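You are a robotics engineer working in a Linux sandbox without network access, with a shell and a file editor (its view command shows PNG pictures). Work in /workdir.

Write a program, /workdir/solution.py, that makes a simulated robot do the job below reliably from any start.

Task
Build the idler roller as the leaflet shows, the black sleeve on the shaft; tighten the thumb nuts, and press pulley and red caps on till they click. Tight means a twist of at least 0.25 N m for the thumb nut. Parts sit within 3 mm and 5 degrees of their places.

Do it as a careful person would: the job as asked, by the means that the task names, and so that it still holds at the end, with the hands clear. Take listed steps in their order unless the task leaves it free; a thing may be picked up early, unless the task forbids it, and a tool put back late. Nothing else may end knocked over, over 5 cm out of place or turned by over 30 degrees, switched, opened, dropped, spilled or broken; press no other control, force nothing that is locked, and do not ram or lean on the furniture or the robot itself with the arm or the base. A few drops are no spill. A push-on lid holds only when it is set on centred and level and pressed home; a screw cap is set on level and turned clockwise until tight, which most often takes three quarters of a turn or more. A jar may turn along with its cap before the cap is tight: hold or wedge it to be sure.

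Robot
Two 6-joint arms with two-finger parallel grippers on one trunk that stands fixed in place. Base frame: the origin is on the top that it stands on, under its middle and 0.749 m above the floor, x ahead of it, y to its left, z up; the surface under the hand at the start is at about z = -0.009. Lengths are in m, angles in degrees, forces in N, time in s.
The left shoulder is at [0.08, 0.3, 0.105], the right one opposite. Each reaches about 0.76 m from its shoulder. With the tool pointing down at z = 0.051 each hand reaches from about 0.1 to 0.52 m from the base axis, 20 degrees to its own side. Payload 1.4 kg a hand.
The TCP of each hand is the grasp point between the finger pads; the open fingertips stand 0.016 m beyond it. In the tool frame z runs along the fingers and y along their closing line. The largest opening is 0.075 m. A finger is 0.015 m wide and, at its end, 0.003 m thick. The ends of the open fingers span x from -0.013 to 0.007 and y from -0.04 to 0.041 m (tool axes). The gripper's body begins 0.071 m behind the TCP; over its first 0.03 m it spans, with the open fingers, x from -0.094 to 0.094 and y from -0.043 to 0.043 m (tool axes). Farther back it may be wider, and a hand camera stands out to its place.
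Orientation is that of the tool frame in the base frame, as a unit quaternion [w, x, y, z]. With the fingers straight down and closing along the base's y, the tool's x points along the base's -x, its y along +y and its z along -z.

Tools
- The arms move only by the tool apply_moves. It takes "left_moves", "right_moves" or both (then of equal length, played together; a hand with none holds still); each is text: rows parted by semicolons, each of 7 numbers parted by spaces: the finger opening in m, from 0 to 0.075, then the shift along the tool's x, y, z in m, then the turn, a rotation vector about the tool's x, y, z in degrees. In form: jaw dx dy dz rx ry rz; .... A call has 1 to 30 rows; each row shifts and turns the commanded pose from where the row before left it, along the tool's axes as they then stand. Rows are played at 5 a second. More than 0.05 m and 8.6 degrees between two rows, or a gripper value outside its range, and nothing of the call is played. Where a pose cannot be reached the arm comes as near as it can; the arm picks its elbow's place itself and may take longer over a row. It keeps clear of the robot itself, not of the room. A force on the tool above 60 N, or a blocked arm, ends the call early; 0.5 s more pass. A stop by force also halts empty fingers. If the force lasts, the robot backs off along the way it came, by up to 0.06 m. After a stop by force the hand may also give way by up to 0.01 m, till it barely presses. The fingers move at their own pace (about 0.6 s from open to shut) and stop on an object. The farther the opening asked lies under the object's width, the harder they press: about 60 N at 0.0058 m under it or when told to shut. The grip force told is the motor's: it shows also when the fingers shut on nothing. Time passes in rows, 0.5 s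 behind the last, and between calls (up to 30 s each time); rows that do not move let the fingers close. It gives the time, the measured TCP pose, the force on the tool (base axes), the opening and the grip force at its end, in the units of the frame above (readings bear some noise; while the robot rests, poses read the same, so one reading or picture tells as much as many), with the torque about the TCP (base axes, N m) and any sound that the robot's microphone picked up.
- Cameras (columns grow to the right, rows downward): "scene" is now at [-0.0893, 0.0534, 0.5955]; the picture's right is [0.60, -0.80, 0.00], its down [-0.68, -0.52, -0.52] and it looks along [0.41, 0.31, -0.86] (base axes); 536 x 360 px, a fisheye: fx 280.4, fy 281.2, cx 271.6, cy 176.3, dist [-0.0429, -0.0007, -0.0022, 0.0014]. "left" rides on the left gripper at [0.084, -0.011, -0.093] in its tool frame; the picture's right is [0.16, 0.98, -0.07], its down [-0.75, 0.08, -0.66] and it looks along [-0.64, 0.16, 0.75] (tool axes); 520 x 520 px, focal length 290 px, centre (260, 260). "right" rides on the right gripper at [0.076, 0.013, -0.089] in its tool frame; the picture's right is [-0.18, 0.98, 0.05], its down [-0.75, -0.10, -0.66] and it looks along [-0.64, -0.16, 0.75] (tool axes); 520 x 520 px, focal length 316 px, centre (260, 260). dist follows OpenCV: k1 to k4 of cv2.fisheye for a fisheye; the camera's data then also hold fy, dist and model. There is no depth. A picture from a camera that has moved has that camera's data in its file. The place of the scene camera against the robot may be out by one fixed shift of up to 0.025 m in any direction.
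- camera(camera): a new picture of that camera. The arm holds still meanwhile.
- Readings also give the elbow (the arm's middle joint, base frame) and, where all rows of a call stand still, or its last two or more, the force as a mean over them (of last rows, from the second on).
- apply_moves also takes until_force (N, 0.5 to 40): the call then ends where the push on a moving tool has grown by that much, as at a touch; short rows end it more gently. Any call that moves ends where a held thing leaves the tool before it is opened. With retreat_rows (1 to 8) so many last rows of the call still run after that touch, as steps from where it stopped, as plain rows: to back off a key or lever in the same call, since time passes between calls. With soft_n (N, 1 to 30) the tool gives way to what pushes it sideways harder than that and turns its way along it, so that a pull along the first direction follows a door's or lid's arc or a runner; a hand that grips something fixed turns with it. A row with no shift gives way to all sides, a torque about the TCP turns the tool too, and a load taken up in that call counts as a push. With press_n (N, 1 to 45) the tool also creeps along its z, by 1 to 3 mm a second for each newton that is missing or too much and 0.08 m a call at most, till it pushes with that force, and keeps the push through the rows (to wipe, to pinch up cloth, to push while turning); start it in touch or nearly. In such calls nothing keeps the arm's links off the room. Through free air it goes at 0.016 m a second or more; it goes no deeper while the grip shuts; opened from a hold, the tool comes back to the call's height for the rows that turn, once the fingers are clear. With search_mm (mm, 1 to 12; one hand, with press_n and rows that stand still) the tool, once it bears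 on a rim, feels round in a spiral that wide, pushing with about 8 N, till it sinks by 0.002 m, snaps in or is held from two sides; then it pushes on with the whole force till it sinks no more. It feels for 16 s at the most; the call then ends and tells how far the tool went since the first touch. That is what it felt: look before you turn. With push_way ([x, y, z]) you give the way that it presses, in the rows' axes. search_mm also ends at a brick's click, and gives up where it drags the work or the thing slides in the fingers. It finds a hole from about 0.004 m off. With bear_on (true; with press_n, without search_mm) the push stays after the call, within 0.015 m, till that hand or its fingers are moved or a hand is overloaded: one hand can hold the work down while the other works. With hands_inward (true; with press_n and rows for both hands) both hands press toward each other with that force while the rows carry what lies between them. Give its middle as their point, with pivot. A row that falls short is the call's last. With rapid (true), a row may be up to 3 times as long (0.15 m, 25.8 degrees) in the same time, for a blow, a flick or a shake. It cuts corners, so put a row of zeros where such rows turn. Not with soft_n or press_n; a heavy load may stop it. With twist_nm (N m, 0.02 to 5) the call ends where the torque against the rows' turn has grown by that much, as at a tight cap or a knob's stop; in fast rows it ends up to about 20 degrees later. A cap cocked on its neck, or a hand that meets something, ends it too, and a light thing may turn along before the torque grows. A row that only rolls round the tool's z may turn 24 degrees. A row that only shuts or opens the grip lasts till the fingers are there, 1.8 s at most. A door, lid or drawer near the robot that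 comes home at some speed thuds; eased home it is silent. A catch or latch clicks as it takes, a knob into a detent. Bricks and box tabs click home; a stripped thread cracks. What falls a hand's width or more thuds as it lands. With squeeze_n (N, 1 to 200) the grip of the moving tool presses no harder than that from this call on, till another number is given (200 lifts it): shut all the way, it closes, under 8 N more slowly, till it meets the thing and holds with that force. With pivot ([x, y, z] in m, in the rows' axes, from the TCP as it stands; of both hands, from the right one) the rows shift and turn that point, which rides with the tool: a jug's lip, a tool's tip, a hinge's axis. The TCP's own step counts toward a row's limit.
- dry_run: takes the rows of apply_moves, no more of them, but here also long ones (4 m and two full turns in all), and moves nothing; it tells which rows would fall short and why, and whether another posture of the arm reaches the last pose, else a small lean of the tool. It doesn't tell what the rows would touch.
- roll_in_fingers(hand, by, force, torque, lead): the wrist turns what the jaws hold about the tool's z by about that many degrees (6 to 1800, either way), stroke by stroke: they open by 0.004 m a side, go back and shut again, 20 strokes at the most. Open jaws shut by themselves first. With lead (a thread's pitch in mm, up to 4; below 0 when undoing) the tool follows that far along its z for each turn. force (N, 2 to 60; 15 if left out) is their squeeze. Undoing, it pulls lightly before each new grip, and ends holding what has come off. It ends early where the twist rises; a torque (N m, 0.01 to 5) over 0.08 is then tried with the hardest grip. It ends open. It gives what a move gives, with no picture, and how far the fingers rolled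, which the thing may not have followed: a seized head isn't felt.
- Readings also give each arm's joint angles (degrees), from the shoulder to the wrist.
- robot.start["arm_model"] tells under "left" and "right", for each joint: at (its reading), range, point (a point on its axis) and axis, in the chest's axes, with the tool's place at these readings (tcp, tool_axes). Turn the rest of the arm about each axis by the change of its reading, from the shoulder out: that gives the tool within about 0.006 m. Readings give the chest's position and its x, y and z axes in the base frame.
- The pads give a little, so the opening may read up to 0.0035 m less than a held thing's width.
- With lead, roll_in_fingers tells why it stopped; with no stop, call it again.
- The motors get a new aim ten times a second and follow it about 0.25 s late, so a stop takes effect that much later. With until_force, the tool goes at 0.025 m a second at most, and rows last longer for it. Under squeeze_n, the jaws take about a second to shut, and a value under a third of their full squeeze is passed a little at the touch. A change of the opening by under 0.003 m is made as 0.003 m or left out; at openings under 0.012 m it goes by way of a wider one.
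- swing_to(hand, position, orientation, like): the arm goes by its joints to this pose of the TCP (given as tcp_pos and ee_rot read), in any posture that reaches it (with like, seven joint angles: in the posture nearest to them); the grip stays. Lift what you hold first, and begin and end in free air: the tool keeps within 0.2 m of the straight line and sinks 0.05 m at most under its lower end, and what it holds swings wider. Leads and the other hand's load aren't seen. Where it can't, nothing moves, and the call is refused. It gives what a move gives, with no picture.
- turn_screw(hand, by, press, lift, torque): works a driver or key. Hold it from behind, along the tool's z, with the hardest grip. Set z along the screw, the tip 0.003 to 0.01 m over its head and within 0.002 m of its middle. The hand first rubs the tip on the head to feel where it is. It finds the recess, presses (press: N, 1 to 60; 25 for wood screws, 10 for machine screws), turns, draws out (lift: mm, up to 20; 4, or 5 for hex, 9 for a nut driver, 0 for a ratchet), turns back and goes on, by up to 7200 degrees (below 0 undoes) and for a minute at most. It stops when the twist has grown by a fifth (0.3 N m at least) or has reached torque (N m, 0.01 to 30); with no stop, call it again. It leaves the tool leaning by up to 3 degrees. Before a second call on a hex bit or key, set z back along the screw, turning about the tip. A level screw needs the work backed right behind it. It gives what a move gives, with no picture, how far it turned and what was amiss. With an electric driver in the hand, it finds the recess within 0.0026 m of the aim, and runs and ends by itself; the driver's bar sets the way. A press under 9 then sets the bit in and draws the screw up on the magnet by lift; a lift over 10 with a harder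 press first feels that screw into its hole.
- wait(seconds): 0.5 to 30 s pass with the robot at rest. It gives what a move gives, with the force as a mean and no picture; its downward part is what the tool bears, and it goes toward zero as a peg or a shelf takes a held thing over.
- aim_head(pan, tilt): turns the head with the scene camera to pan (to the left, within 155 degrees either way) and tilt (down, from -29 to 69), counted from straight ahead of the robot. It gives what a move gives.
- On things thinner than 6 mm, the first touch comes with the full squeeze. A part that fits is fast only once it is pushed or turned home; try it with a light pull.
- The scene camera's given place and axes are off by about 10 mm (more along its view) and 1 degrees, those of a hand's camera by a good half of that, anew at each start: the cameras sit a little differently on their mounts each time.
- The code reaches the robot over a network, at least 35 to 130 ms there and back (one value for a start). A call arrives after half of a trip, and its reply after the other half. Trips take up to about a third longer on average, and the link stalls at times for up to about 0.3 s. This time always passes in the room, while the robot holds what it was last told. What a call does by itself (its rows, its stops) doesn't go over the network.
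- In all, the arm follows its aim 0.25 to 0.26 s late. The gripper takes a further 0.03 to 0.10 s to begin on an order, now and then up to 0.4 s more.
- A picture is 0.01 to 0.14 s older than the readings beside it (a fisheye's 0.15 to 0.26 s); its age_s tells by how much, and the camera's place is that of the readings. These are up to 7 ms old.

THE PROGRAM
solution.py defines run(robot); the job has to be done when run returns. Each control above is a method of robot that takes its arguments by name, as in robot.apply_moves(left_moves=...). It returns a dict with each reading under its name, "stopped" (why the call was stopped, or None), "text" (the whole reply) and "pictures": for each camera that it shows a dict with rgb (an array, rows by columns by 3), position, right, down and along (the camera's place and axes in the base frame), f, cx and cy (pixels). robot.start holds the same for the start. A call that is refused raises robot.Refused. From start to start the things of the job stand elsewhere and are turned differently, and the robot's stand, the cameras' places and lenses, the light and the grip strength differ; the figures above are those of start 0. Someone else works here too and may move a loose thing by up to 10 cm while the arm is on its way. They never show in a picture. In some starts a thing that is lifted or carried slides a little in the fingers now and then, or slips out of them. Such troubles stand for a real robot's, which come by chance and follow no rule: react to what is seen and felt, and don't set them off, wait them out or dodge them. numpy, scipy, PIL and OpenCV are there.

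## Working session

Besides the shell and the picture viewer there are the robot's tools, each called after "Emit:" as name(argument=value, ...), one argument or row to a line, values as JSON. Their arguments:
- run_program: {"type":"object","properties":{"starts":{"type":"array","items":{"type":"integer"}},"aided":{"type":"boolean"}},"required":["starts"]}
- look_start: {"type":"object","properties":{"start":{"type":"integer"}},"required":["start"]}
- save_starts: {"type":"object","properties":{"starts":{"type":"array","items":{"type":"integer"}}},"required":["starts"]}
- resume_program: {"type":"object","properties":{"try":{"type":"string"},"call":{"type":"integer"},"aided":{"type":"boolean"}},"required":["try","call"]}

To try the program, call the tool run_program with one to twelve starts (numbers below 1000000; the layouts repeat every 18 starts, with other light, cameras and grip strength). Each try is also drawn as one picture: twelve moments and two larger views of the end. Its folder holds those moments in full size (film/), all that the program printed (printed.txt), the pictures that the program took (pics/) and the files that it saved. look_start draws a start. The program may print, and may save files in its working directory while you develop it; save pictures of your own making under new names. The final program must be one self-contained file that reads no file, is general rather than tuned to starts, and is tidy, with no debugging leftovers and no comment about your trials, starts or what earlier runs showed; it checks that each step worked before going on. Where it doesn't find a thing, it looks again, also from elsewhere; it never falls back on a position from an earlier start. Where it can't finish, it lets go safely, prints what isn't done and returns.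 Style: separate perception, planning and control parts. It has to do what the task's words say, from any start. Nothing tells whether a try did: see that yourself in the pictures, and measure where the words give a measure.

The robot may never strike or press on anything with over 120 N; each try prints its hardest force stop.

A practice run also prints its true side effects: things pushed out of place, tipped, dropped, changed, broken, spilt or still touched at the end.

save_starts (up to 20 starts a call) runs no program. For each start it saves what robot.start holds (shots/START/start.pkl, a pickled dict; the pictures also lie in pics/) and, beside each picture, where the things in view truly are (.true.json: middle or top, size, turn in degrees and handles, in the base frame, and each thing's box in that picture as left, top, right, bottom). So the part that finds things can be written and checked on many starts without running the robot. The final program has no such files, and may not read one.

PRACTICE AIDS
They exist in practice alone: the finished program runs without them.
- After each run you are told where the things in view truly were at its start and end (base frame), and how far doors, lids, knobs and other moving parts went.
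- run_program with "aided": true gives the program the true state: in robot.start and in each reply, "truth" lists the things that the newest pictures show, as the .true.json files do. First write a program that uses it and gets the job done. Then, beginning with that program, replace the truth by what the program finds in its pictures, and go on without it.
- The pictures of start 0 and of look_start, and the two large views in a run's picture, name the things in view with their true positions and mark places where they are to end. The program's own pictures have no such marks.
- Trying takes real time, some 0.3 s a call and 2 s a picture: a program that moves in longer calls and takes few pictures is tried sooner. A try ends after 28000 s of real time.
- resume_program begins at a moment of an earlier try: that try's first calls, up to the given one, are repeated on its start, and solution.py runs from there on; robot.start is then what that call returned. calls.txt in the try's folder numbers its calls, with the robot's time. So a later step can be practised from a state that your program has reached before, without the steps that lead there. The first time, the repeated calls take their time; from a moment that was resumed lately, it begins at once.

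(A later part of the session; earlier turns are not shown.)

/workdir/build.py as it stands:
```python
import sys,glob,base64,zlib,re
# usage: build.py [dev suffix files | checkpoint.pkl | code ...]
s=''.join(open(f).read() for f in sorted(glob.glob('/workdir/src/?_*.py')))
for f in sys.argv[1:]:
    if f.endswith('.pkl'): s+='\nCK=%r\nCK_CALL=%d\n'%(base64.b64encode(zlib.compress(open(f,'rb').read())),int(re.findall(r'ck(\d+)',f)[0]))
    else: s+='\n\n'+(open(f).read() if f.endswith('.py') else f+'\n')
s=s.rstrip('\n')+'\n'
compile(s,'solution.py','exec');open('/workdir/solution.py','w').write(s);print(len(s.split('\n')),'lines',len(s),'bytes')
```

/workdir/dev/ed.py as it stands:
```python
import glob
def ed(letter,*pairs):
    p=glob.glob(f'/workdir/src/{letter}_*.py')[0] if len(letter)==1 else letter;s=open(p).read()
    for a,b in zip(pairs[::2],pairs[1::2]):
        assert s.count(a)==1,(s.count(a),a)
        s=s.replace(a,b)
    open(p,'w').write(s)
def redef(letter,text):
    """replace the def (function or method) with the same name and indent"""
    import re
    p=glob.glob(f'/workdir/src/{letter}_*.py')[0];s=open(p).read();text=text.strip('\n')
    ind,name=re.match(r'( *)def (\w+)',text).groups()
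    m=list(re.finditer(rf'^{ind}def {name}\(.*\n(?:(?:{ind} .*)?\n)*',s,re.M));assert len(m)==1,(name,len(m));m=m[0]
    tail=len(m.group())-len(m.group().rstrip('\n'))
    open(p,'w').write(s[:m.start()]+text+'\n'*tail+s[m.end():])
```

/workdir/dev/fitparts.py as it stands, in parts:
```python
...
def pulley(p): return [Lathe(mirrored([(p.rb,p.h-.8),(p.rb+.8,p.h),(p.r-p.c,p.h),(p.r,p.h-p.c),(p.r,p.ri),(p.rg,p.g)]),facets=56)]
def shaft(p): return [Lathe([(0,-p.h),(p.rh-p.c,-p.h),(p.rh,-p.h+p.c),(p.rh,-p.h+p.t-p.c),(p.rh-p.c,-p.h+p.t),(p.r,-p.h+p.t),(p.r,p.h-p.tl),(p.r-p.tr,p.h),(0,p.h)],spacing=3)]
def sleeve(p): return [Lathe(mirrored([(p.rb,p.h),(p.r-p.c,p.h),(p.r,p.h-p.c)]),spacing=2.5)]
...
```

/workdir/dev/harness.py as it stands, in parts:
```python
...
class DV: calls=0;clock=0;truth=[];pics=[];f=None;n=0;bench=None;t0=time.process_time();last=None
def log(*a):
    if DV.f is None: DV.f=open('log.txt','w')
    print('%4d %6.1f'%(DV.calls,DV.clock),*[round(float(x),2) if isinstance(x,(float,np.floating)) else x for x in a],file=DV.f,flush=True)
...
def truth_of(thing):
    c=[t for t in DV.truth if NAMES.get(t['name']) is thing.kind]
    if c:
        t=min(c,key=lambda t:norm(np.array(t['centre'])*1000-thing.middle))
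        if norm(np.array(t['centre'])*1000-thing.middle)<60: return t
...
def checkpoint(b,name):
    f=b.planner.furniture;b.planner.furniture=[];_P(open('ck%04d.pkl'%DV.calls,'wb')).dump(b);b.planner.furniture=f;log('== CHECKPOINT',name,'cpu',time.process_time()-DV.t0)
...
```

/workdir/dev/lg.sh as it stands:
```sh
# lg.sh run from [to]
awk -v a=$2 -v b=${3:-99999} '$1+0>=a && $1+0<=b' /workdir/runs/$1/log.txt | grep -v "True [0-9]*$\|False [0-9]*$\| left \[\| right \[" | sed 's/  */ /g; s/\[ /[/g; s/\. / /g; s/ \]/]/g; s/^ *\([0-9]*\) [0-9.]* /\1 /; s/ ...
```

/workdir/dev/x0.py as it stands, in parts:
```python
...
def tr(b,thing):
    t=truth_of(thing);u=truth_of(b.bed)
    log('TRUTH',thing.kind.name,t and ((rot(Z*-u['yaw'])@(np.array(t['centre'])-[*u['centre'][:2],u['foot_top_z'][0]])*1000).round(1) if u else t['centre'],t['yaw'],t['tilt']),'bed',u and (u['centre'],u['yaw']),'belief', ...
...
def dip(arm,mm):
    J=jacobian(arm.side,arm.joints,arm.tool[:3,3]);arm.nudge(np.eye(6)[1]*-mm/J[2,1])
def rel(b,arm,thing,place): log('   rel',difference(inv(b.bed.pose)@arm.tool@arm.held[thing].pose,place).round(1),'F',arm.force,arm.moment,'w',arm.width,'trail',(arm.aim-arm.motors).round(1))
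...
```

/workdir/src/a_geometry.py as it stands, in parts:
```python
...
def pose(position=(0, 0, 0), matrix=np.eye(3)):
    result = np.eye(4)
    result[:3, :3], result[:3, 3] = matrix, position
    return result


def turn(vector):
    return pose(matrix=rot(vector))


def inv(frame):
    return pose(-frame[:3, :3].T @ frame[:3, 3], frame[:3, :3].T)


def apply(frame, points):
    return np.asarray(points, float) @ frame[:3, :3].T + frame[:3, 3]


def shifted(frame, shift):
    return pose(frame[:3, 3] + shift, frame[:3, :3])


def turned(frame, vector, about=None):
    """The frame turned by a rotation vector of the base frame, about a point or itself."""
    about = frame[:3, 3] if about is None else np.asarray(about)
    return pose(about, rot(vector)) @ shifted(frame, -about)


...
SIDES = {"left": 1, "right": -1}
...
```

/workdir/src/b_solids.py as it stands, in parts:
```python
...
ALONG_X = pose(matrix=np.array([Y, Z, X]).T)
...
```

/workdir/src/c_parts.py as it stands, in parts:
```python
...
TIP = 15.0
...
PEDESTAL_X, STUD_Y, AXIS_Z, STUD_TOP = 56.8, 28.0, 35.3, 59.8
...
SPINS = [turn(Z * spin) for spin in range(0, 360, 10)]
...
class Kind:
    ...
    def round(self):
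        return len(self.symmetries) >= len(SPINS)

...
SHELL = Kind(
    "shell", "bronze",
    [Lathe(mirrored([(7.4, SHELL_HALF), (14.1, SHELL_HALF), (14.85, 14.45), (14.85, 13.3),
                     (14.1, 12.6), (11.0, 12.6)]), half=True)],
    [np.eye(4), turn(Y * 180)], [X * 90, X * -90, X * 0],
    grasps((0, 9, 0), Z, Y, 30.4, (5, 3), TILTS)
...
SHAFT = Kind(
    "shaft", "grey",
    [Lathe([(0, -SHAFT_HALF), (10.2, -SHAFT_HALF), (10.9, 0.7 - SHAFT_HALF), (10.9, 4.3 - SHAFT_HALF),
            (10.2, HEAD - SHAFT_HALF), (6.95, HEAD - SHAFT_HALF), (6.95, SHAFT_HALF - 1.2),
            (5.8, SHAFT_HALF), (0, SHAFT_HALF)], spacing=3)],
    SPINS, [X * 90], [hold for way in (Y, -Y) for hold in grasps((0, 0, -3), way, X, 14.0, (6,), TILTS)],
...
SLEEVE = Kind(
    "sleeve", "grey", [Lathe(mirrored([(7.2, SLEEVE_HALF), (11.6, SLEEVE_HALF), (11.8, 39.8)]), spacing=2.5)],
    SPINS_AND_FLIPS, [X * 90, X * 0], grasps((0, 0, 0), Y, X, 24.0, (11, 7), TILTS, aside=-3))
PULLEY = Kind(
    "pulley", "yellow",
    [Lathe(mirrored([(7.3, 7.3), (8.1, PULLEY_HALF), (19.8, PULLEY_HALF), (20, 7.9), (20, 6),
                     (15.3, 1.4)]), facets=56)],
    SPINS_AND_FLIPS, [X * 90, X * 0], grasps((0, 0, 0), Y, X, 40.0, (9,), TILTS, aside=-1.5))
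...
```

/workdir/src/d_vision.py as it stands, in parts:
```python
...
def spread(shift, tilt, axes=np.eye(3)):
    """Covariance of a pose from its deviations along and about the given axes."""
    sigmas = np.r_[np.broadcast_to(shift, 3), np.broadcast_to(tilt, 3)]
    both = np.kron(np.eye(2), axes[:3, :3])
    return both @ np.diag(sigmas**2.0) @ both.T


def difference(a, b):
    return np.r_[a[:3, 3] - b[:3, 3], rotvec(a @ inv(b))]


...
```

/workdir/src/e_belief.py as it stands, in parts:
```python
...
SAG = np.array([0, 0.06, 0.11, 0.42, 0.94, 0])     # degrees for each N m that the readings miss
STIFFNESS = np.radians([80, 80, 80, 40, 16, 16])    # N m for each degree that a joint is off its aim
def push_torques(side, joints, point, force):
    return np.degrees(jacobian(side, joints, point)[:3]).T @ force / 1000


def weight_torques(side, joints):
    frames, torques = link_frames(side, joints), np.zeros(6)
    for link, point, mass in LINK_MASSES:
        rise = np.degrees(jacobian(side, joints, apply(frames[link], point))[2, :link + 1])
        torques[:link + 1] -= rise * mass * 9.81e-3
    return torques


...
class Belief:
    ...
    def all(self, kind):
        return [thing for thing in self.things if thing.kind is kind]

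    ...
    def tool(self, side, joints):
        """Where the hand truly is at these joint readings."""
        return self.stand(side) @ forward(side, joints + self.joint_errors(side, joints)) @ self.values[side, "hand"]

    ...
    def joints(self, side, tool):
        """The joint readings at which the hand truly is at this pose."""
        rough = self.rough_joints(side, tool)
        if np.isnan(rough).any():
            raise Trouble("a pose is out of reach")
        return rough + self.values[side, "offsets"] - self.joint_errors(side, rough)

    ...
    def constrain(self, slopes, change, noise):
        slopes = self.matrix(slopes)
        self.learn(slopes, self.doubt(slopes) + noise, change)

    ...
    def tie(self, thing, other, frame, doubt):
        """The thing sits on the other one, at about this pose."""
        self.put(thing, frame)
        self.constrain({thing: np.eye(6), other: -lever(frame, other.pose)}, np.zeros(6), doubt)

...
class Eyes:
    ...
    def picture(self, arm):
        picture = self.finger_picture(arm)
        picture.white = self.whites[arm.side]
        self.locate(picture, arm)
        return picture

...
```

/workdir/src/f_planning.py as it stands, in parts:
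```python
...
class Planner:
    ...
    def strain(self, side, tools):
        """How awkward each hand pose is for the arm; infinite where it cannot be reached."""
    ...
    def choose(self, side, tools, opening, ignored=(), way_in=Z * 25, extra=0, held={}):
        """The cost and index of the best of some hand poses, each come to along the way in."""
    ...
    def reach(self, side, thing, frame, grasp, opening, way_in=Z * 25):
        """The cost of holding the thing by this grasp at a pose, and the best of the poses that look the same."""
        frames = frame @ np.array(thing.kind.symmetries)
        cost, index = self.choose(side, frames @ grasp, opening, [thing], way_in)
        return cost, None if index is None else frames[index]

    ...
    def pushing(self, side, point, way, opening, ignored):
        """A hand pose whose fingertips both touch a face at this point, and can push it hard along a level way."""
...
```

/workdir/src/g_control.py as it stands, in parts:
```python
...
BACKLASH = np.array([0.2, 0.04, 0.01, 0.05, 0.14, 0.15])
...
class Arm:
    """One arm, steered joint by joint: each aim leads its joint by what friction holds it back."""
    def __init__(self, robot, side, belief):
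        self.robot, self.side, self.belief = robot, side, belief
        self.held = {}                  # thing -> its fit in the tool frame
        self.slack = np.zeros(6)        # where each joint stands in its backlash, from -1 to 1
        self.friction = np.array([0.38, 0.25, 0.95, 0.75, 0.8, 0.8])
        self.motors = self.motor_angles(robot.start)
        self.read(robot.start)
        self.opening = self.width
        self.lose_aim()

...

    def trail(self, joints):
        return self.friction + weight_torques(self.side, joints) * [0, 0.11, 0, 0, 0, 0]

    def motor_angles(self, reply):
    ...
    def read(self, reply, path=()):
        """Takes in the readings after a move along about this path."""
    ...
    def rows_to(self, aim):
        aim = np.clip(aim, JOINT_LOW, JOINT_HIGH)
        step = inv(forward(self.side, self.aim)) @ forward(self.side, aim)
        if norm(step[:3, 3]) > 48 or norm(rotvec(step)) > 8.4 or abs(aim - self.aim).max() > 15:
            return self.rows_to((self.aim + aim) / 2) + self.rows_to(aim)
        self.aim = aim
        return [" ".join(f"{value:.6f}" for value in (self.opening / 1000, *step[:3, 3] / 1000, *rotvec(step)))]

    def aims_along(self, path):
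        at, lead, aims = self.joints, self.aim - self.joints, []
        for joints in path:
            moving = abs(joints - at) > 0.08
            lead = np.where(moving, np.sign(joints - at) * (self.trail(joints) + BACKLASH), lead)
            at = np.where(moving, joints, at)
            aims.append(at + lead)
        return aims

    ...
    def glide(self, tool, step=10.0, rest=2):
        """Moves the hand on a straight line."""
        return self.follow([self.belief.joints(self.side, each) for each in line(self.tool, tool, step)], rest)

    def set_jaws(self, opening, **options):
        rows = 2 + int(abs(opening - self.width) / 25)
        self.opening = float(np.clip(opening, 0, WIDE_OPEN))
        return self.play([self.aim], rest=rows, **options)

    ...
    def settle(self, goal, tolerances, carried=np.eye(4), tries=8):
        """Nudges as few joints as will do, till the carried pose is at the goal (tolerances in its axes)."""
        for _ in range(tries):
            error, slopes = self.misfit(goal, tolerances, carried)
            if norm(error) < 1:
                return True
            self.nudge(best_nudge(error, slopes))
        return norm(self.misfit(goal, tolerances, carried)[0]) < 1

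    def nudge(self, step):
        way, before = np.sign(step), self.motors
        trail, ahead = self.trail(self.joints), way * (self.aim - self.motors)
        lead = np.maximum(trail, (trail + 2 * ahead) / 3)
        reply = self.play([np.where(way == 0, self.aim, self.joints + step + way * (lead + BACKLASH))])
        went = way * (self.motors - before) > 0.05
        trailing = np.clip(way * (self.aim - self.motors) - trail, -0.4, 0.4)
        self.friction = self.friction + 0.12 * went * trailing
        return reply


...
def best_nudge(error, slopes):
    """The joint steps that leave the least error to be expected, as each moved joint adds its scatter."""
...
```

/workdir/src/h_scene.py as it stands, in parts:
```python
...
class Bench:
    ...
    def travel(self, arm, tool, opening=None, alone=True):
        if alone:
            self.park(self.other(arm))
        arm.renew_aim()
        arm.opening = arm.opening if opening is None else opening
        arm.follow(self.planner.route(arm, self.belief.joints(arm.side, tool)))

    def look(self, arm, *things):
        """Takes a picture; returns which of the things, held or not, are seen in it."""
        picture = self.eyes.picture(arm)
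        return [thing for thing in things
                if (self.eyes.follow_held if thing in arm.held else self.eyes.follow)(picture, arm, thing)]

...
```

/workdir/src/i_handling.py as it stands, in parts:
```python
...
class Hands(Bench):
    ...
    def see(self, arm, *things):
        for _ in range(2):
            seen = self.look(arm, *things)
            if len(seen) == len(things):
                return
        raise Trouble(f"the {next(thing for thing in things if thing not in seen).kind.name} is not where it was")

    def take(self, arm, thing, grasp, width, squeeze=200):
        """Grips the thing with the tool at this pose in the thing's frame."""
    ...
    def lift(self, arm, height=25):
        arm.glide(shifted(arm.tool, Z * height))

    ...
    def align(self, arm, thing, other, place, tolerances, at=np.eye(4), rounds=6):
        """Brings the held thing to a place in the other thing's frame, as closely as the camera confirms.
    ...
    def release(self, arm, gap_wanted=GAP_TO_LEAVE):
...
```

```bash
cd /workdir && cat > /tmp/e.py <<'E'
exec(open('/workdir/dev/ed.py').read())
ed('g','''        self.friction = np.array([0.38, 0.25, 0.95, 0.75, 0.8, 0.8])
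''','''        self.friction = np.array([0.38, 0.25, 0.95, 0.75, 0.8, 0.8])
        self.bias = np.zeros(6)         # what a joint trails more going forward, and less going back
''','''    def trail(self, joints):
        return self.friction + weight_torques(self.side, joints) * [0, 0.11, 0, 0, 0, 0]
''','''    def trail(self, joints, way):
        return self.friction + way * self.bias + weight_torques(self.side, joints) * [0, 0.11, 0, 0, 0, 0]
''','''            moving = abs(joints - at) > 0.08
            lead = np.where(moving, np.sign(joints - at) * (self.trail(joints) + BACKLASH), lead)
''','''            moving, way = abs(joints - at) > 0.08, np.sign(joints - at)
            lead = np.where(moving, way * (self.trail(joints, way) + BACKLASH), lead)
''','trail, ahead = self.trail(self.joints), way','trail, ahead = self.trail(self.joints, way), way',
'''        self.friction = self.friction + 0.12 * went * trailing
''','''        if free:
            self.friction = self.friction + 0.1 * went * trailing
            self.bias = self.bias + 0.2 * went * trailing * way
''','def nudge(self, step):','def nudge(self, step, free=False):','self.nudge(best_nudge(error, slopes))','self.nudge(best_nudge(error, slopes), free=True)')
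E
python /tmp/e.py
cat >> dev/x0.py <<'E'
Arm.bias=np.zeros(6)
def axis(x,s): return pose((x*s,0,(AXIS_Z-.3)*s))@ALONG_X
def shells(b):
    for t in b.belief.all(SHELL):
        if t.built: t2=truth_of(t);log('shell',t2 and (t2['centre'],t2['tilt']))
E
cat > dev/x5.py <<'E'
def main(b):
    B=b.belief;s=B.scale;shaft,sleeve,pulley=(B.all(k)[0] for k in (SHAFT,SLEEVE,PULLEY));L,R=b.arms['left'],b.arms['right']
    B.tie(shaft,b.bed,b.bed.pose@axis(6,s),spread((.1,.1,1),.05,b.bed.pose@axis(0,s)))
    place=b.place;g=R.held[sleeve].pose;R.bias=np.array([0,0,0,0,-.5,.3])
    R.set_jaws(0,squeeze_n=8);rel(b,R,sleeve,place)
    def goal(x,a): return turned(shifted(place,X*x),Y*-a,np.array([-72,0,AXIS_Z])*s)
    def go(x,a):
        R.nudge(B.joints('right',b.bed.pose@goal(x,a)@inv(g))-R.joints);L.read(DV.last);log(x,a,'L',L.force);rel(b,R,sleeve,goal(x,a))
    go(112,0)
    for a in (2.5,5,7.5,10): go(111,a)
    b.look(R,b.bed,sleeve);tr(b,sleeve);tr(b,shaft);shells(b);checkpoint(b,'lifted')
    for x in np.linspace(111,0,13)[1:]: go(x,10)
    b.look(R,b.bed,sleeve);tr(b,sleeve);tr(b,shaft);shells(b);b.look(L,b.bed);tr(b,shaft);shells(b);checkpoint(b,'slid')
E
python build.py dev/harness.py dev/x0.py dev/x5.py runs/028_start8/ck0271.pkl
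```

```text
1943 lines 298654 bytes
```

Emit:
resume_program(
  try="028_start8",
  call=271,
  aided=true,
)

```text
start 8: the program ran to its end; ended at 413 s after 18 calls; force stops 0; side effects: idler shaft is still touched; idler sleeve is still touched; picture: runs/029_start8/film.png
truly, at the start (base frame, m): bearing bed middle [0.3, 0.084, 0.025], turned -90.0 degrees; bearing shell middle [0.231, 0.367, 0.007], turned -153.0 degrees; bearing shell middle [0.259, 0.305, 0.007], turned -6.0 degrees; idler shaft middle [0.393, 0.401, 0.015], turned 5.0 degrees; roller sleeve middle [0.322, 0.443, 0.019], turned -175.0 degrees; bearing cap middle [0.39, -0.19, 0.012], turned 44.0 degrees; bearing cap middle [0.377, -0.274, 0.012], turned -126.0 degrees; belt pulley middle [0.329, 0.336, 0.019], turned 5.0 degrees; nipple cap middle [0.352, -0.316, 0.006], turned -104.0 degrees; thumb nut middle [0.328, -0.148, 0.01], turned 164.0 degrees; thumb nut middle [0.296, -0.209, 0.01], turned 166.0 degrees; nipple cap middle [0.378, -0.336, 0.006], turned 92.0 degrees; thumb nut middle [0.281, -0.265, 0.01], turned -167.0 degrees; thumb nut middle [0.264, -0.339, 0.01], turned -18.0 degrees; idler cap tray middle [0.338, -0.268, 0.003], turned -106.0 degrees; idler shaft tray middle [0.311, 0.393, 0.008], turned -85.0 degrees
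truly, at the end (base frame, m): bearing bed middle [0.3, 0.084, 0.025], turned -90.0 degrees; bearing shell middle [0.297, 0.029, 0.024], turned 90.0 degrees; bearing shell middle [0.3, 0.139, 0.023], turned 90.0 degrees; bearing shell middle [0.232, 0.367, 0.007], turned -153.0 degrees; idler shaft middle [0.302, 0.08, 0.036], turned -167.0 degrees; roller sleeve middle [0.302, 0.079, 0.036], turned -8.0 degrees; bearing cap middle [0.39, -0.19, 0.012], turned 44.0 degrees; bearing cap middle [0.377, -0.274, 0.012], turned -126.0 degrees; belt pulley middle [0.198, 0.088, 0.016], turned -179.0 degrees; thumb nut middle [0.296, -0.209, 0.01], turned 166.0 degrees; nipple cap middle [0.378, -0.336, 0.006], turned 92.0 degrees; thumb nut middle [0.281, -0.265, 0.01], turned -167.0 degrees; thumb nut middle [0.264, -0.339, 0.01], turned -18.0 degrees; idler shaft tray middle [0.311, 0.393, 0.008], turned -85.0 degrees; idler roller leaflet middle [0.58, 0.078, 0.129], turned -92.0 degrees; idler cap tray middle [0.338, -0.268, 0.003], turned -106.0 degrees
lution.py", line 1054, in joints
    raise Trouble("a pose is out of reach")
<run_path>.Trouble: a pose is out of reach
```

```bash
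cd /workdir && sh dev/lg.sh 029_start8 271
```

```text
272 rel [118.9 -0.2 0.3 4.3 -0.5 -0.5] F [-0.4 0.4 -3.3] [-0.01 0 0] w 23.0 trail [-0.2 -1.6 -1.2 -0.2 -0.9 -0.4]
273 112 0 L [-1.8 -1 0.5]
273 rel [2.1 0.8 -2.8 -0.1 -0.3 -0] F [-1.9 -2.7 -1.7] [-0.02 -0.06 -0.12] w 22.7 trail [-0.2 1.3 -1.6 1 1.1 0.7]
274 111 2.5 L [-2.1 1.2 1.3]
274 rel [2.1 -0.2 -6.2 -0.1 -0.8 0.3] F [-1.9 -3.8 -3.9] [0 0.01 0.03] w 22.7 trail [0.4 1 -2.2 1.5 -1.6 -0.6]
275 111 5 L [-1 0.7 0]
275 rel [1.1 -0.3 -5.3 -0.3 -0.8 -0.1] F [-1.9 -4.1 -4.1] [0.02 0 0.03] w 22.7 trail [0.4 0.7 -1.9 1.3 -1.8 -0.5]
276 111 7.5 L [-0.6 1.8 1.6]
276 rel [1.2 -0.1 -5.9 -0.4 -0.8 0.1] F [-1.5 -5.2 -3.5] [0.04 0.05 0.06] w 22.7 trail [0.5 0.8 -1.8 1.3 -1.9 -0.6]
277 111 10 L [-1.1 1.9 0.6]
277 rel [1.3 0.4 -5.8 -0.1 -0.5 0.1] F [-2.7 -5.1 -3.8] [0.05 0.06 0.04] w 22.7 trail [0.5 1.2 -2.4 1.8 -1.8 -0.7]
278 bed s0.61 v0.28 [-0.5 -1.6 -0.4 -0.2 0.1 0] m3
278 sleeve NOT SEEN s0.47 v0.73 [-0.2 -0.2 -0 0.2 -0 -0.1] m5
278 sleeve s0.82 v0.74 [0.1 -0.2 -1.8 3.3 0 1.1] m1
278 TRUTH sleeve (array([109., -0., 59.]), -14.0, 83) bed ([0.3, 0.084, 0.025], -90.0) belief [108.54 0.79 58.02]
278 TRUTH shaft (array([4., -0., 45.]), -162.0, 82) bed ([0.3, 0.084, 0.025], -90.0) belief [5.85 0 34.1]
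278 shell ([0.3, 0.029, 0.023], 0)
278 shell ([0.3, 0.138, 0.023], 0)
278 == CHECKPOINT lifted cpu 0.35
279 101.75 10 L [-1.7 1.7 0.9]
279 rel [1.6 -1.9 -6.8 -1.3 2.7 0.6] F [-1.9 -5.4 -4.2] [-0.01 -0.05 0.02] w 22.7 trail [0.7 0.9 -1.8 1.1 0.2 -0.4]
280 92.5 10 L [-0.9 -0.7 1.5]
280 rel [2.2 -0.5 -6.7 -0.5 2.2 1] F [-2.4 -6.4 -3.6] [0.05 0.04 0.01] w 22.7 trail [0.6 0.8 -1.6 0.7 -1.8 -0.4]
281 83.25 10 L [-0.3 0.7 1.3]
281 rel [0.9 -0.6 -8.9 -0.8 2.8 0.9] F [-2.7 -6 -3.4] [0 -0.06 0.01] w 22.7 trail [0.6 0.9 -1.8 1 0.5 -0.3]
282 74.0 10 L [-1.2 0.2 0.3]
282 rel [1 0.4 -8.6 -0.5 2.5 1.1] F [-2.5 -6.3 -3.7] [0.02 0.03 0.01] w 22.7 trail [0.6 0.9 -1.8 1.3 -1.9 -0.5]
283 64.75 10 L [-0.1 0.1 -0.2]
283 rel [0.7 -0.5 -9.3 -0.6 2.8 0.8] F [-1.5 -6 -3.2] [-0.02 -0.08 0.01] w 22.7 trail [0.6 1 -2 1.6 0.7 -0.3]
284 55.5 10 L [-0.3 -0.2 1.4]
284 rel [0.9 0.5 -8.7 -0.2 2.6 1.1] F [-2.9 -6.6 -4.4] [0.1 0.04 -0.01] w 22.7 trail [0.5 1.1 -2.3 2 -1.7 -0.4]
285 46.25 10 L [0 -0.6 0.6]
285 rel [2.7 0.4 -8.1 -0.7 2.4 0.9] F [-1.8 -6.8 -3.6] [-0.01 -0.06 -0.02] w 22.7 trail [0.7 1.1 -2.2 1.6 0.8 -0.5]
286 37.0 10 L [-1 -0.3 1.1]
286 rel [2.5 0.4 -8.2 -0.2 2.4 1] F [-3 -7.3 -3.1] [0.04 0.03 0.02] w 22.7 trail [0.7 1.4 -2.7 1.8 -1.6 -0.5]
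287 27.75 10 L [-0.1 -0.1 1.4]
287 rel [0.8 -0.5 -8.6 -0.5 2.7 0.7] F [-2.3 -6.8 -4.4] [0.02 -0.04 -0.03] w 22.7 trail [0.6 1.1 -2.4 1.7 0.9 -0.1]
288 18.5 10 L [-1.2 -0.4 1.1]
288 rel [2.2 0.1 -7.5 -0.5 2.5 1] F [-3.5 -8 -3.7] [0.05 0.04 0.02] w 22.7 trail [0.7 1.3 -2.3 1.4 -2 -0.4]
289 9.25 10 L [-0.3 -0.3 0.6]
289 rel [-5.1 1.8 -7.5 0.8 4.2 1.4] F [-2.8 -7 -2.7] [0.01 0.05 0.07] w 22.7 trail [0.3 2.5 -4.1 0.5 -1.5 -0.4]
289 Traceback (most recent call last):
289 scale 97.42 table -4.77
289 END cpu 0.47
```

```bash
cd /workdir && cat > dev/x5.py <<'E'
def main(b):
    B=b.belief;s=B.scale;shaft,sleeve,pulley=(B.all(k)[0] for k in (SHAFT,SLEEVE,PULLEY));L,R=b.arms['left'],b.arms['right']
    B.constrain({'scale':[[1]]},np.array([.957-B.scale]),[[1e-10]]);s=B.scale
    place=b.place;g=R.held[sleeve].pose;way=b.bed.pose[:3,0]
    R.bias=R.bias+push_torques('right',R.joints,R.tool[:3,3],Z*1.5)/STIFFNESS
    def goal(x,a): return turned(shifted(place,X*x),Y*-a,np.array([-72,0,AXIS_Z])*s)@turn(Z*spin*(111-x)/111)
    for spin in (15,-15):
        if np.isfinite(b.planner.strain('right',b.bed.pose@goal(0,10)@inv(g))): break
    def go(x,a):
        R.nudge(B.joints('right',b.bed.pose@goal(x,a)@inv(g))-R.joints,True);L.read(DV.last);log(x,a,difference(inv(b.bed.pose)@R.tool@g,goal(x,a)).round(1),R.force)
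    for x in np.linspace(111,15,11)[1:]: go(x,10)
    L.glide(shifted(L.tool,-way*16))
    go(6,10);go(-1,10)
    b.look(R,b.bed,sleeve);tr(b,sleeve);tr(b,shaft);shells(b);checkpoint(b,'slid');g=R.held[sleeve].pose
    go(-1,6);go(-1,3.5);R.settle(b.bed.pose@goal(-1,3.5)@pose(Z*-57),(.7,.7,1,2,2,10),g@pose(Z*-57));rel(b,R,sleeve,goal(0,0))
    for i in range(3): dip(R,2);rel(b,R,sleeve,goal(0,0))
    b.look(R,b.bed,sleeve);tr(b,sleeve);tr(b,shaft);shells(b)
    b.release(R);b.lift(R,30);sleeve.built=True
    B.tie(shaft,b.bed,b.bed.pose@axis(-9,s),spread((.1,.1,5),.05,b.bed.pose@axis(0,s)))
    b.look(R,b.bed,sleeve);tr(b,sleeve);tr(b,shaft);shells(b);b.look(L,b.bed,shaft);tr(b,shaft);checkpoint(b,'sleeve on')
    best=(np.inf,)
    for i,g in enumerate(PULLEY.grasps):
        fr=b.bed.pose@axis(86,s)@turn(X*180)@np.array(SPINS)
        c,k=b.planner.choose('right',fr@g,46,[pulley,shaft],Z*25);c2,f2=b.planner.reach('right',pulley,pulley.pose,g,50)
        if c+c2<best[0]: best=(c+c2,g,inv(b.bed.pose)@fr[k],f2,i)
    _,g,place,f2,i=best;b.place=place;log(best[0],i)
    pulley.pose=f2;b.take(R,pulley,g,40*s);b.lift(R,50);b.see(R,pulley)
    b.travel(R,b.bed.pose@shifted(place,Z*45)@inv(R.held[pulley].pose));b.look(R,b.bed,shaft,pulley)
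    R.glide(b.bed.pose@shifted(place,X*15+Z*30)@inv(R.held[pulley].pose));R.glide(b.bed.pose@shifted(place,X*8+Z*2)@inv(R.held[pulley].pose));b.look(R,b.bed,shaft,pulley)
    T=inv(shaft.pose)@b.planner.pushing('left',apply(shaft.pose,Z*(-83*s-4)),way,0,[])
    b.travel(L,shifted(shaft.pose@T,-way*15+Z*10),0,alone=False);b.look(L,b.bed,shaft)
    L.glide(shaft.pose@T);b.look(L,b.bed,shaft);L.settle(shifted(shaft.pose@T,way*1),(1.5,1.5,1.5,3,3,3));b.look(L,b.bed,shaft);tr(b,shaft)
    log(b.align(R,pulley,b.bed,place,(.6,.6,1.5,2,2,8),pose(Z*8*s)));tr(b,pulley);b.T=T;checkpoint(b,'aligned')
    ft=pose(apply(L.tool,[1,0,TIP]),b.bed.pose[:3,:3]);c=inv(L.tool)@ft
    def left(d,tol=(1,2,2,4,4,4)): L.settle(shifted(ft,way*d),tol,c,tries=3);log('L',d,(apply(L.tool,[1,0,TIP])-ft[:3,3])@b.bed.pose[:3,:3],L.force)
    for d in (7,13,19): left(d);R.read(DV.last);rel(b,R,pulley,place)
    b.look(R,b.bed,pulley);tr(b,pulley);tr(b,shaft);shells(b);checkpoint(b,'in')
E
python build.py dev/harness.py dev/x0.py dev/x5.py runs/029_start8/ck0278.pkl
```

```text
1967 lines 300677 bytes
```

Emit:
resume_program(
  try="029_start8",
  call=278,
  aided=true,
)

```text
start 8: the program ran to its end; ended at 487 s after 70 calls; force stops 0; side effects: idler shaft is still touched; idler pulley is still touched; picture: runs/030_start8/film.png
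truly, at the start (base frame, m): bearing bed middle [0.3, 0.084, 0.025], turned -90.0 degrees; bearing shell middle [0.231, 0.367, 0.007], turned -153.0 degrees; bearing shell middle [0.259, 0.305, 0.007], turned -6.0 degrees; idler shaft middle [0.393, 0.401, 0.015], turned 5.0 degrees; roller sleeve middle [0.322, 0.443, 0.019], turned -175.0 degrees; bearing cap middle [0.39, -0.19, 0.012], turned 44.0 degrees; bearing cap middle [0.377, -0.274, 0.012], turned -126.0 degrees; belt pulley middle [0.329, 0.336, 0.019], turned 5.0 degrees; nipple cap middle [0.352, -0.316, 0.006], turned -104.0 degrees; thumb nut middle [0.328, -0.148, 0.01], turned 164.0 degrees; thumb nut middle [0.296, -0.209, 0.01], turned 166.0 degrees; nipple cap middle [0.378, -0.336, 0.006], turned 92.0 degrees; thumb nut middle [0.281, -0.265, 0.01], turned -167.0 degrees; thumb nut middle [0.264, -0.339, 0.01], turned -18.0 degrees; idler cap tray middle [0.338, -0.268, 0.003], turned -106.0 degrees; idler shaft tray middle [0.311, 0.393, 0.008], turned -85.0 degrees
truly, at the end (base frame, m): bearing bed middle [0.3, 0.084, 0.025], turned -90.0 degrees; bearing shell middle [0.299, 0.028, 0.023], turned 90.0 degrees; bearing shell middle [0.3, 0.138, 0.023], turned 90.0 degrees; bearing shell middle [0.232, 0.367, 0.007], turned -153.0 degrees; idler shaft middle [0.299, 0.078, 0.03], turned 180.0 degrees; roller sleeve middle [0.3, 0.082, 0.03], turned 180.0 degrees; bearing cap middle [0.39, -0.19, 0.012], turned 44.0 degrees; bearing cap middle [0.377, -0.274, 0.012], turned -126.0 degrees; belt pulley middle [0.298, -0.009, 0.03], turned -170.0 degrees; thumb nut middle [0.328, -0.148, 0.01], turned 164.0 degrees; thumb nut middle [0.296, -0.209, 0.01], turned 166.0 degrees; thumb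 nut middle [0.281, -0.265, 0.01], turned -167.0 degrees; thumb nut middle [0.264, -0.339, 0.01], turned -18.0 degrees; idler shaft tray middle [0.311, 0.393, 0.008], turned -85.0 degrees; idler cap tray middle [0.338, -0.268, 0.003], turned -106.0 degrees; idler roller leaflet middle [0.58, 0.078, 0.129], turned -92.0 degrees
```

```bash
cd /workdir && sh dev/lg.sh 030_start8 278
```

```text
279 101.4 10 [-0.1 -0.2 -2.2 0.3 -0.4 0.1] [-2.8 -4.5 -4.6]
280 91.8 10 [2.4 -0.5 -1 -0.3 -1.1 -0.2] [-2 -6.3 -4]
281 82.2 10 [0.4 0.1 -2.7 -0.2 -0.4 0.1] [-2.3 -5.8 -3.2]
282 72.6 10 [-0.2 -0.1 -3 -0.2 -0.2 -0.1] [-2 -5.4 -4.4]
283 63.0 10 [0.8 -0.3 -2.8 -0.4 -0.4 0] [-1.5 -7.1 -4.3]
284 53.4 10 [1.4 -0.5 -2 -0.3 -0.2 0.1] [-1.4 -7.3 -3.5]
285 43.8 10 [2 -0.7 -1.4 -0.5 -0.3 -0.1] [-2 -7.5 -4.1]
286 34.2 10 [1.6 -0.8 -0.7 -0.2 -0.2 -0] [-2.1 -7.4 -3.7]
287 24.6 10 [0.4 -0.4 -1.7 -0.1 -0.2 0] [-1.7 -6.5 -3.1]
288 15.0 10 [2.3 -1.1 -1.2 -0.2 -0.6 -0.1] [-2.8 -7 -4.6]
290 6 10 [-1.1 -0.9 -2.3 -0.3 0.5 0] [-1.9 -8.5 -4.5]
291 -1 10 [1.2 -1.4 -1.7 -0.2 -0 -0.3] [-2.6 -9.2 -4.9]
292 bed s0.70 v0.59 [-0.9 0 -0.3 -0.4 0.2 0.2] m4
292 sleeve NOT SEEN s0.41 v0.79 [-0 -0.1 -0.3 -0.4 -0.1 -0.3] m6
292 sleeve s0.55 v0.81 [-0.6 -1.9 0.6 -0.6 -0.1 -0.4] m1
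292 TRUTH sleeve (array([2., -2., 47.]), -12.0, 80) bed ([0.3, 0.084, 0.025], -90.0) belief [1.24 -1.11 45.1]
292 TRUTH shaft (array([-13., -2., 44.]), -151.0, 80) bed ([0.3, 0.084, 0.025], -90.0) belief [5.85 0 34.1]
292 shell ([0.3, 0.029, 0.023], 0)
292 shell ([0.3, 0.139, 0.023], 0)
292 == CHECKPOINT slid cpu 0.4
293 -1 6 [2.2 0.5 -4.4 -0.6 -0.2 -0.3] [1.8 7.4 -0.6]
294 -1 3.5 [1.1 -0.3 -2.7 -0.2 -0.3 -0.1] [2.8 7.2 -2.4]
302 settle True 8 [-0.2 -0.2 -0.6 -0.2 0.4 -1.6]
302 rel [-1.7 -0.1 4.3 -1.5 -3 -0.1] F [1.3 4.1 -2.7] [-0.01 0.09 -0.01] w 22.7 trail [-0.3 -2.8 0.5 -0.4 -3.3 0.8]
303 rel [-0.6 -0.1 0.7 -1.5 -3.5 -0.1] F [-0.6 0.7 0] [0.04 0.07 -0.05] w 22.7 trail [-0.3 1.2 0.1 -0.2 -3.1 0.8]
304 rel [-0.4 -0.1 0.2 -1.5 -3.6 -0.1] F [-2.5 -0.9 0.2] [0.12 0.06 -0.1] w 22.7 trail [-0.4 1.4 0.1 -0.2 -3 0.8]
305 rel [-0.1 -0.2 -0.8 -1.6 -3.6 -0.1] F [-1.4 1.4 1.2] [0.08 0.09 -0.08] w 22.7 trail [-0.3 1.7 -0.1 -0.1 -3 0.8]
306 bed s0.70 v0.57 [-0.3 -0.2 -1.5 -0.1 0.3 -0] m4
306 sleeve NOT SEEN s0.40 v0.63 [0.2 0.1 -0.4 0 0 -0.1] m2
306 sleeve s0.63 v0.48 [1.7 1.4 -3.8 3.9 0 1.6] m2
306 TRUTH sleeve (array([0., 0., 34.]), 0.0, 89) bed ([0.3, 0.084, 0.025], -90.0) belief [-1.77 1.74 30.84]
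306 TRUTH shaft (array([-11., 0., 35.]), -179.0, 90) bed ([0.3, 0.084, 0.025], -90.0) belief [5.85 0 34.1]
306 shell ([0.3, 0.028, 0.024], 0)
306 shell ([0.3, 0.139, 0.023], 0)
309 bed s0.74 v0.79 [-0 0.5 0.4 0 0 -0.1] m3
309 sleeve s0.68 v0.65 [-0.3 -1.2 -1 1.1 0 -1.4] m1
309 TRUTH sleeve (array([1., -0., 34.]), -180.0, 90) bed ([0.3, 0.084, 0.025], -90.0) belief [-0.53 1.52 29.83]
309 TRUTH shaft (array([-10., 0., 34.]), -180.0, 90) bed ([0.3, 0.084, 0.025], -90.0) belief [-8.61 0 33.5]
309 shell ([0.3, 0.028, 0.023], 0)
309 shell ([0.3, 0.139, 0.023], 0)
310 bed s0.70 v0.73 [0.1 0 1.1 -0 0.1 0] m5
310 shaft s0.60 v0.38 [-0.5 2.2 0.4 0 0 0.2] m1
310 TRUTH shaft (array([-10., 0., 34.]), -180.0, 90) bed ([0.3, 0.084, 0.025], -90.0) belief [-9.57 0 33.5]
310 == CHECKPOINT sleeve on cpu 1.04
310 0.67 4
313 pulley s0.86 v1.00 [-1.1 1.3 -0.8 -0.6 0 -0.1] m2
315 pulley s0.88 v1.00 [0 0.2 -0.3 -0.4 -0 0] m0
315 settle True 0 [0.1 0.8 1.2 -0.5 0.4 0.2]
317 pulley s0.87 v1.00 [-0.2 0.1 -0.6 -0.4 -0 -0] m1
320 settle True 3 [-0.4 0.6 0.1 -0.1 -0.3 0.6]
323 pulley s0.78 v0.80 [0 0.3 -0.7 0.2 0 -0] m1
323 pulley s0.79 v0.80 [0.1 0.6 -0.9 -0 0 -0] m0
325 bed s0.81 v0.55 [0.1 -0.7 -0.2 -0.1 -0 -0.1] m1
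325 shaft s0.68 v0.33 [0.3 1.9 -1.6 -0 0 -0] m1
325 pulley s0.78 v0.80 [-0.1 -0.2 -0.1 0.1 -0 -0.2] m2
325 pulley s0.79 v0.80 [-0 -0.3 -0.2 1.1 -0 -0.1] m0
328 bed s0.80 v0.46 [0.3 -0.1 -1 -0 0.1 0.1] m3
328 shaft s0.76 v0.28 [0 0.7 -0.4 -0 -0 0] m0
328 pulley s0.81 v0.81 [-0.1 -0.3 0.2 0.3 -0 -0] m1
328 pulley s0.82 v0.81 [-0.2 -1.3 0.9 1.9 -0 0.1] m1
330 bed s0.72 v0.80 [1.2 1 0.1 0.3 -0.1 0.1] m5
330 shaft s0.64 v0.38 [-1.7 3.1 1 0.1 -0 0.1] m2
332 bed s0.72 v0.75 [-0.9 0.2 -0.6 0.1 0 -0.1] m4
332 shaft s0.54 v0.36 [-1.1 2.4 0.4 -0 0 0.1] m1
333 settle True 1 [0.8 -0.3 -0.5 -0.2 0.5 -0.2]
334 bed s0.73 v0.76 [0.7 0.1 0.4 0.1 -0.1 -0] m9
334 shaft s0.58 v0.38 [-1.6 3.2 0.8 0.1 0 0] m1
334 TRUTH shaft (array([-10., 0., 34.]), -180.0, 90) bed ([0.3, 0.084, 0.025], -90.0) belief [-9.06 -0 33.48]
335 bed s0.78 v0.47 [0 0.1 -0.1 0 -0 0.1] m1
335 pulley s0.82 v0.81 [-0 -0.2 0.1 0.2 -0 0] m1
335 pulley s0.83 v0.81 [-0.2 -1.2 0.8 2 -0.1 0.1] m0
340 settle True 5 [-0.4 0.1 0.4 -0.2 0.7 1.8]
341 bed s0.78 v0.45 [-0.1 0.1 -0.5 -0 0 0.2] m2
341 pulley s0.79 v0.81 [-0 -0.1 0.1 0 -0 0.1] m0
341 pulley s0.79 v0.81 [-0.1 -0.8 0.6 0.9 -0 0.4] m0
341 True
341 TRUTH pulley (array([84., -1., 35.]), 171.0, 89) bed ([0.3, 0.084, 0.025], -90.0) belief [82.87 0.07 33.45]
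341 == CHECKPOINT aligned cpu 3.5
343 settle True 2 [0.7 -0.5 0.1 -0.1 0.2 0.9]
343 L 7 [6.26 0.51 -0.08] [1.2 1.2 -2.2]
343 rel [0.6 0 -0.1 1.8 0.8 -0.2] F [0.2 -0.5 1.1] [0.01 -0.08 0.06] w 37.4 trail [0.2 1.3 0.2 1 0.8 -0.4]
344 settle True 1 [0.9 -0.2 -0.2 0.2 0.2 1.9]
344 L 13 [12.15 0.24 0.17] [1.5 3.9 -1.9]
344 rel [2.5 -1.3 -0.2 1.6 0.4 -0.2] F [-0.3 -1 0.4] [0.05 -0.03 0.01] w 37.4 trail [0.2 1.4 0.2 0.5 1.1 -0.4]
347 settle False 3 [0.9 -0.2 -1.1 1 0.3 2.6]
347 L 19 [18.11 0.19 1.08] [0 3.3 -1.4]
347 rel [7.7 -2.1 -0.2 1.6 -1 -0.4] F [0.5 -1.9 1.7] [0.07 -0.04 0.03] w 37.4 trail [0.3 1.4 0.1 -0.6 1.9 -0.4]
348 bed s0.75 v0.46 [-0.8 1.3 0.4 0.2 0.1 0] m19
348 pulley s0.82 v0.81 [-0 -0.1 0.1 0.1 -0 0.1] m0
348 pulley s0.82 v0.81 [-0.2 -0.8 0.7 1.3 -0.1 0.3] m0
348 TRUTH pulley (array([93., -2., 34.]), -170.0, 91) bed ([0.3, 0.084, 0.025], -90.0) belief [90.88 -1.64 33.27]
348 TRUTH shaft (array([6., -1., 34.]), 180.0, 90) bed ([0.3, 0.084, 0.025], -90.0) belief [-9.06 0 33.48]
348 shell ([0.299, 0.028, 0.023], 0)
348 shell ([0.3, 0.138, 0.023], 1)
348 == CHECKPOINT in cpu 3.75
348 scale 95.7 table -2.86
348 END cpu 3.75
```

```bash
cd /workdir && python dev/show.py 030_start8 3 420 341:pulley:1.8 341:-:80 348:-:80
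```

```text
(no output)
```

View /workdir/v/a.png

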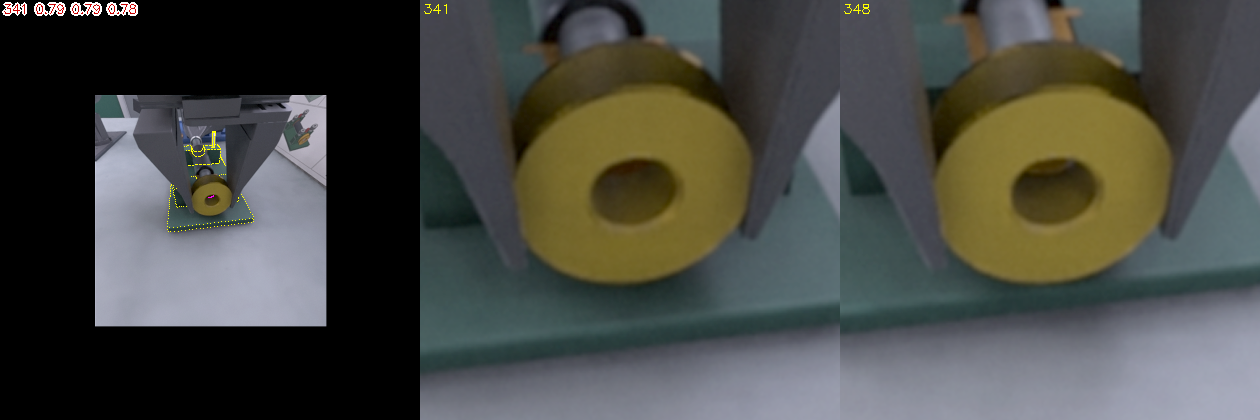

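```bash
cd /workdir && cat >> dev/x0.py <<'E'
def both(b,aims,rows=4,rest=2,**k):
    m={}
    for arm,aim in aims.items():
        a0=arm.aim;m[arm.side]=[r for i in range(rows) for r in arm.rows_to(a0+(aim-a0)*(i+1)/rows)]
    n=max(map(len,m.values()))+rest
    for arm,aim in aims.items():
        while len(m[arm.side])<n: m[arm.side]+=arm.rows_to(aim)
    r=b.robot.apply_moves(**{s+'_moves':';'.join(v) for s,v in m.items()},**k)
    for arm in aims: arm.read(r)
    return r
E
cat > dev/x6.py <<'E'
def main(b):
    B=b.belief;s=B.scale;shaft,sleeve,pulley=(B.all(k)[0] for k in (SHAFT,SLEEVE,PULLEY));L,R=b.arms['left'],b.arms['right']
    place=b.place;way=b.bed.pose[:3,0]
    def show(): b.eyes.picture(R);tr(b,pulley);tr(b,shaft)
    for i in range(3): dip(R,1.5);rel(b,R,pulley,place)
    show()
    base={a:a.motors for a in (L,R)};pt={L:apply(L.tool,[1,0,TIP]),R:pulley.middle}
    for F in (4,8,12,16,22,28,34,40):
        r=both(b,{a:base[a]+push_torques(a.side,base[a]+B.values[a.side,'offsets'],pt[a],way*F*SIDES[a.side]-Z*2)*(1/STIFFNESS+SAG) for a in (L,R)})
        log(F,'L',L.force,(L.motors-base[L]).round(1),(R.motors-base[R]).round(1));rel(b,R,pulley,place);show()
        if 'snap' in r['text'] or r['stopped']: break
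    shells(b)
E
python build.py dev/harness.py dev/x0.py dev/x6.py runs/030_start8/ck0348.pkl
```

```text
1952 lines 299469 bytes
```

Emit:
resume_program(
  try="030_start8",
  call=348,
  aided=true,
)

```text
start 8: the program ran to its end; ended at 507 s after 20 calls; force stops 0; side effects: idler shaft is still touched; idler pulley is still touched; picture: runs/031_start8/film.png
truly, at the start (base frame, m): bearing bed middle [0.3, 0.084, 0.025], turned -90.0 degrees; bearing shell middle [0.231, 0.367, 0.007], turned -153.0 degrees; bearing shell middle [0.259, 0.305, 0.007], turned -6.0 degrees; idler shaft middle [0.393, 0.401, 0.015], turned 5.0 degrees; roller sleeve middle [0.322, 0.443, 0.019], turned -175.0 degrees; bearing cap middle [0.39, -0.19, 0.012], turned 44.0 degrees; bearing cap middle [0.377, -0.274, 0.012], turned -126.0 degrees; belt pulley middle [0.329, 0.336, 0.019], turned 5.0 degrees; nipple cap middle [0.352, -0.316, 0.006], turned -104.0 degrees; thumb nut middle [0.328, -0.148, 0.01], turned 164.0 degrees; thumb nut middle [0.296, -0.209, 0.01], turned 166.0 degrees; nipple cap middle [0.378, -0.336, 0.006], turned 92.0 degrees; thumb nut middle [0.281, -0.265, 0.01], turned -167.0 degrees; thumb nut middle [0.264, -0.339, 0.01], turned -18.0 degrees; idler cap tray middle [0.338, -0.268, 0.003], turned -106.0 degrees; idler shaft tray middle [0.311, 0.393, 0.008], turned -85.0 degrees
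truly, at the end (base frame, m): bearing bed middle [0.288, 0.071, 0.025], turned -91.0 degrees; bearing shell middle [0.287, 0.016, 0.024], turned 89.0 degrees; bearing shell middle [0.289, 0.126, 0.024], turned 89.0 degrees; bearing shell middle [0.232, 0.367, 0.007], turned -153.0 degrees; bearing shell middle [0.259, 0.305, 0.007], turned -6.0 degrees; idler shaft middle [0.286, 0.066, 0.035], turned 179.0 degrees; roller sleeve middle [0.286, 0.071, 0.035], turned -176.0 degrees; bearing cap middle [0.39, -0.19, 0.012], turned 44.0 degrees; bearing cap middle [0.377, -0.274, 0.012], turned -126.0 degrees; belt pulley middle [0.282, -0.006, 0.04], turned -166.0 degrees; nipple cap middle [0.352, -0.316, 0.006], turned -104.0 degrees; thumb nut middle [0.328, -0.148, 0.01], turned 164.0 degrees; thumb nut middle [0.296, -0.209, 0.01], turned 166.0 degrees; thumb nut middle [0.281, -0.265, 0.01], turned -167.0 degrees; thumb nut middle [0.264, -0.339, 0.01], turned -18.0 degrees; idler shaft tray middle [0.311, 0.393, 0.008], turned -85.0 degrees
```

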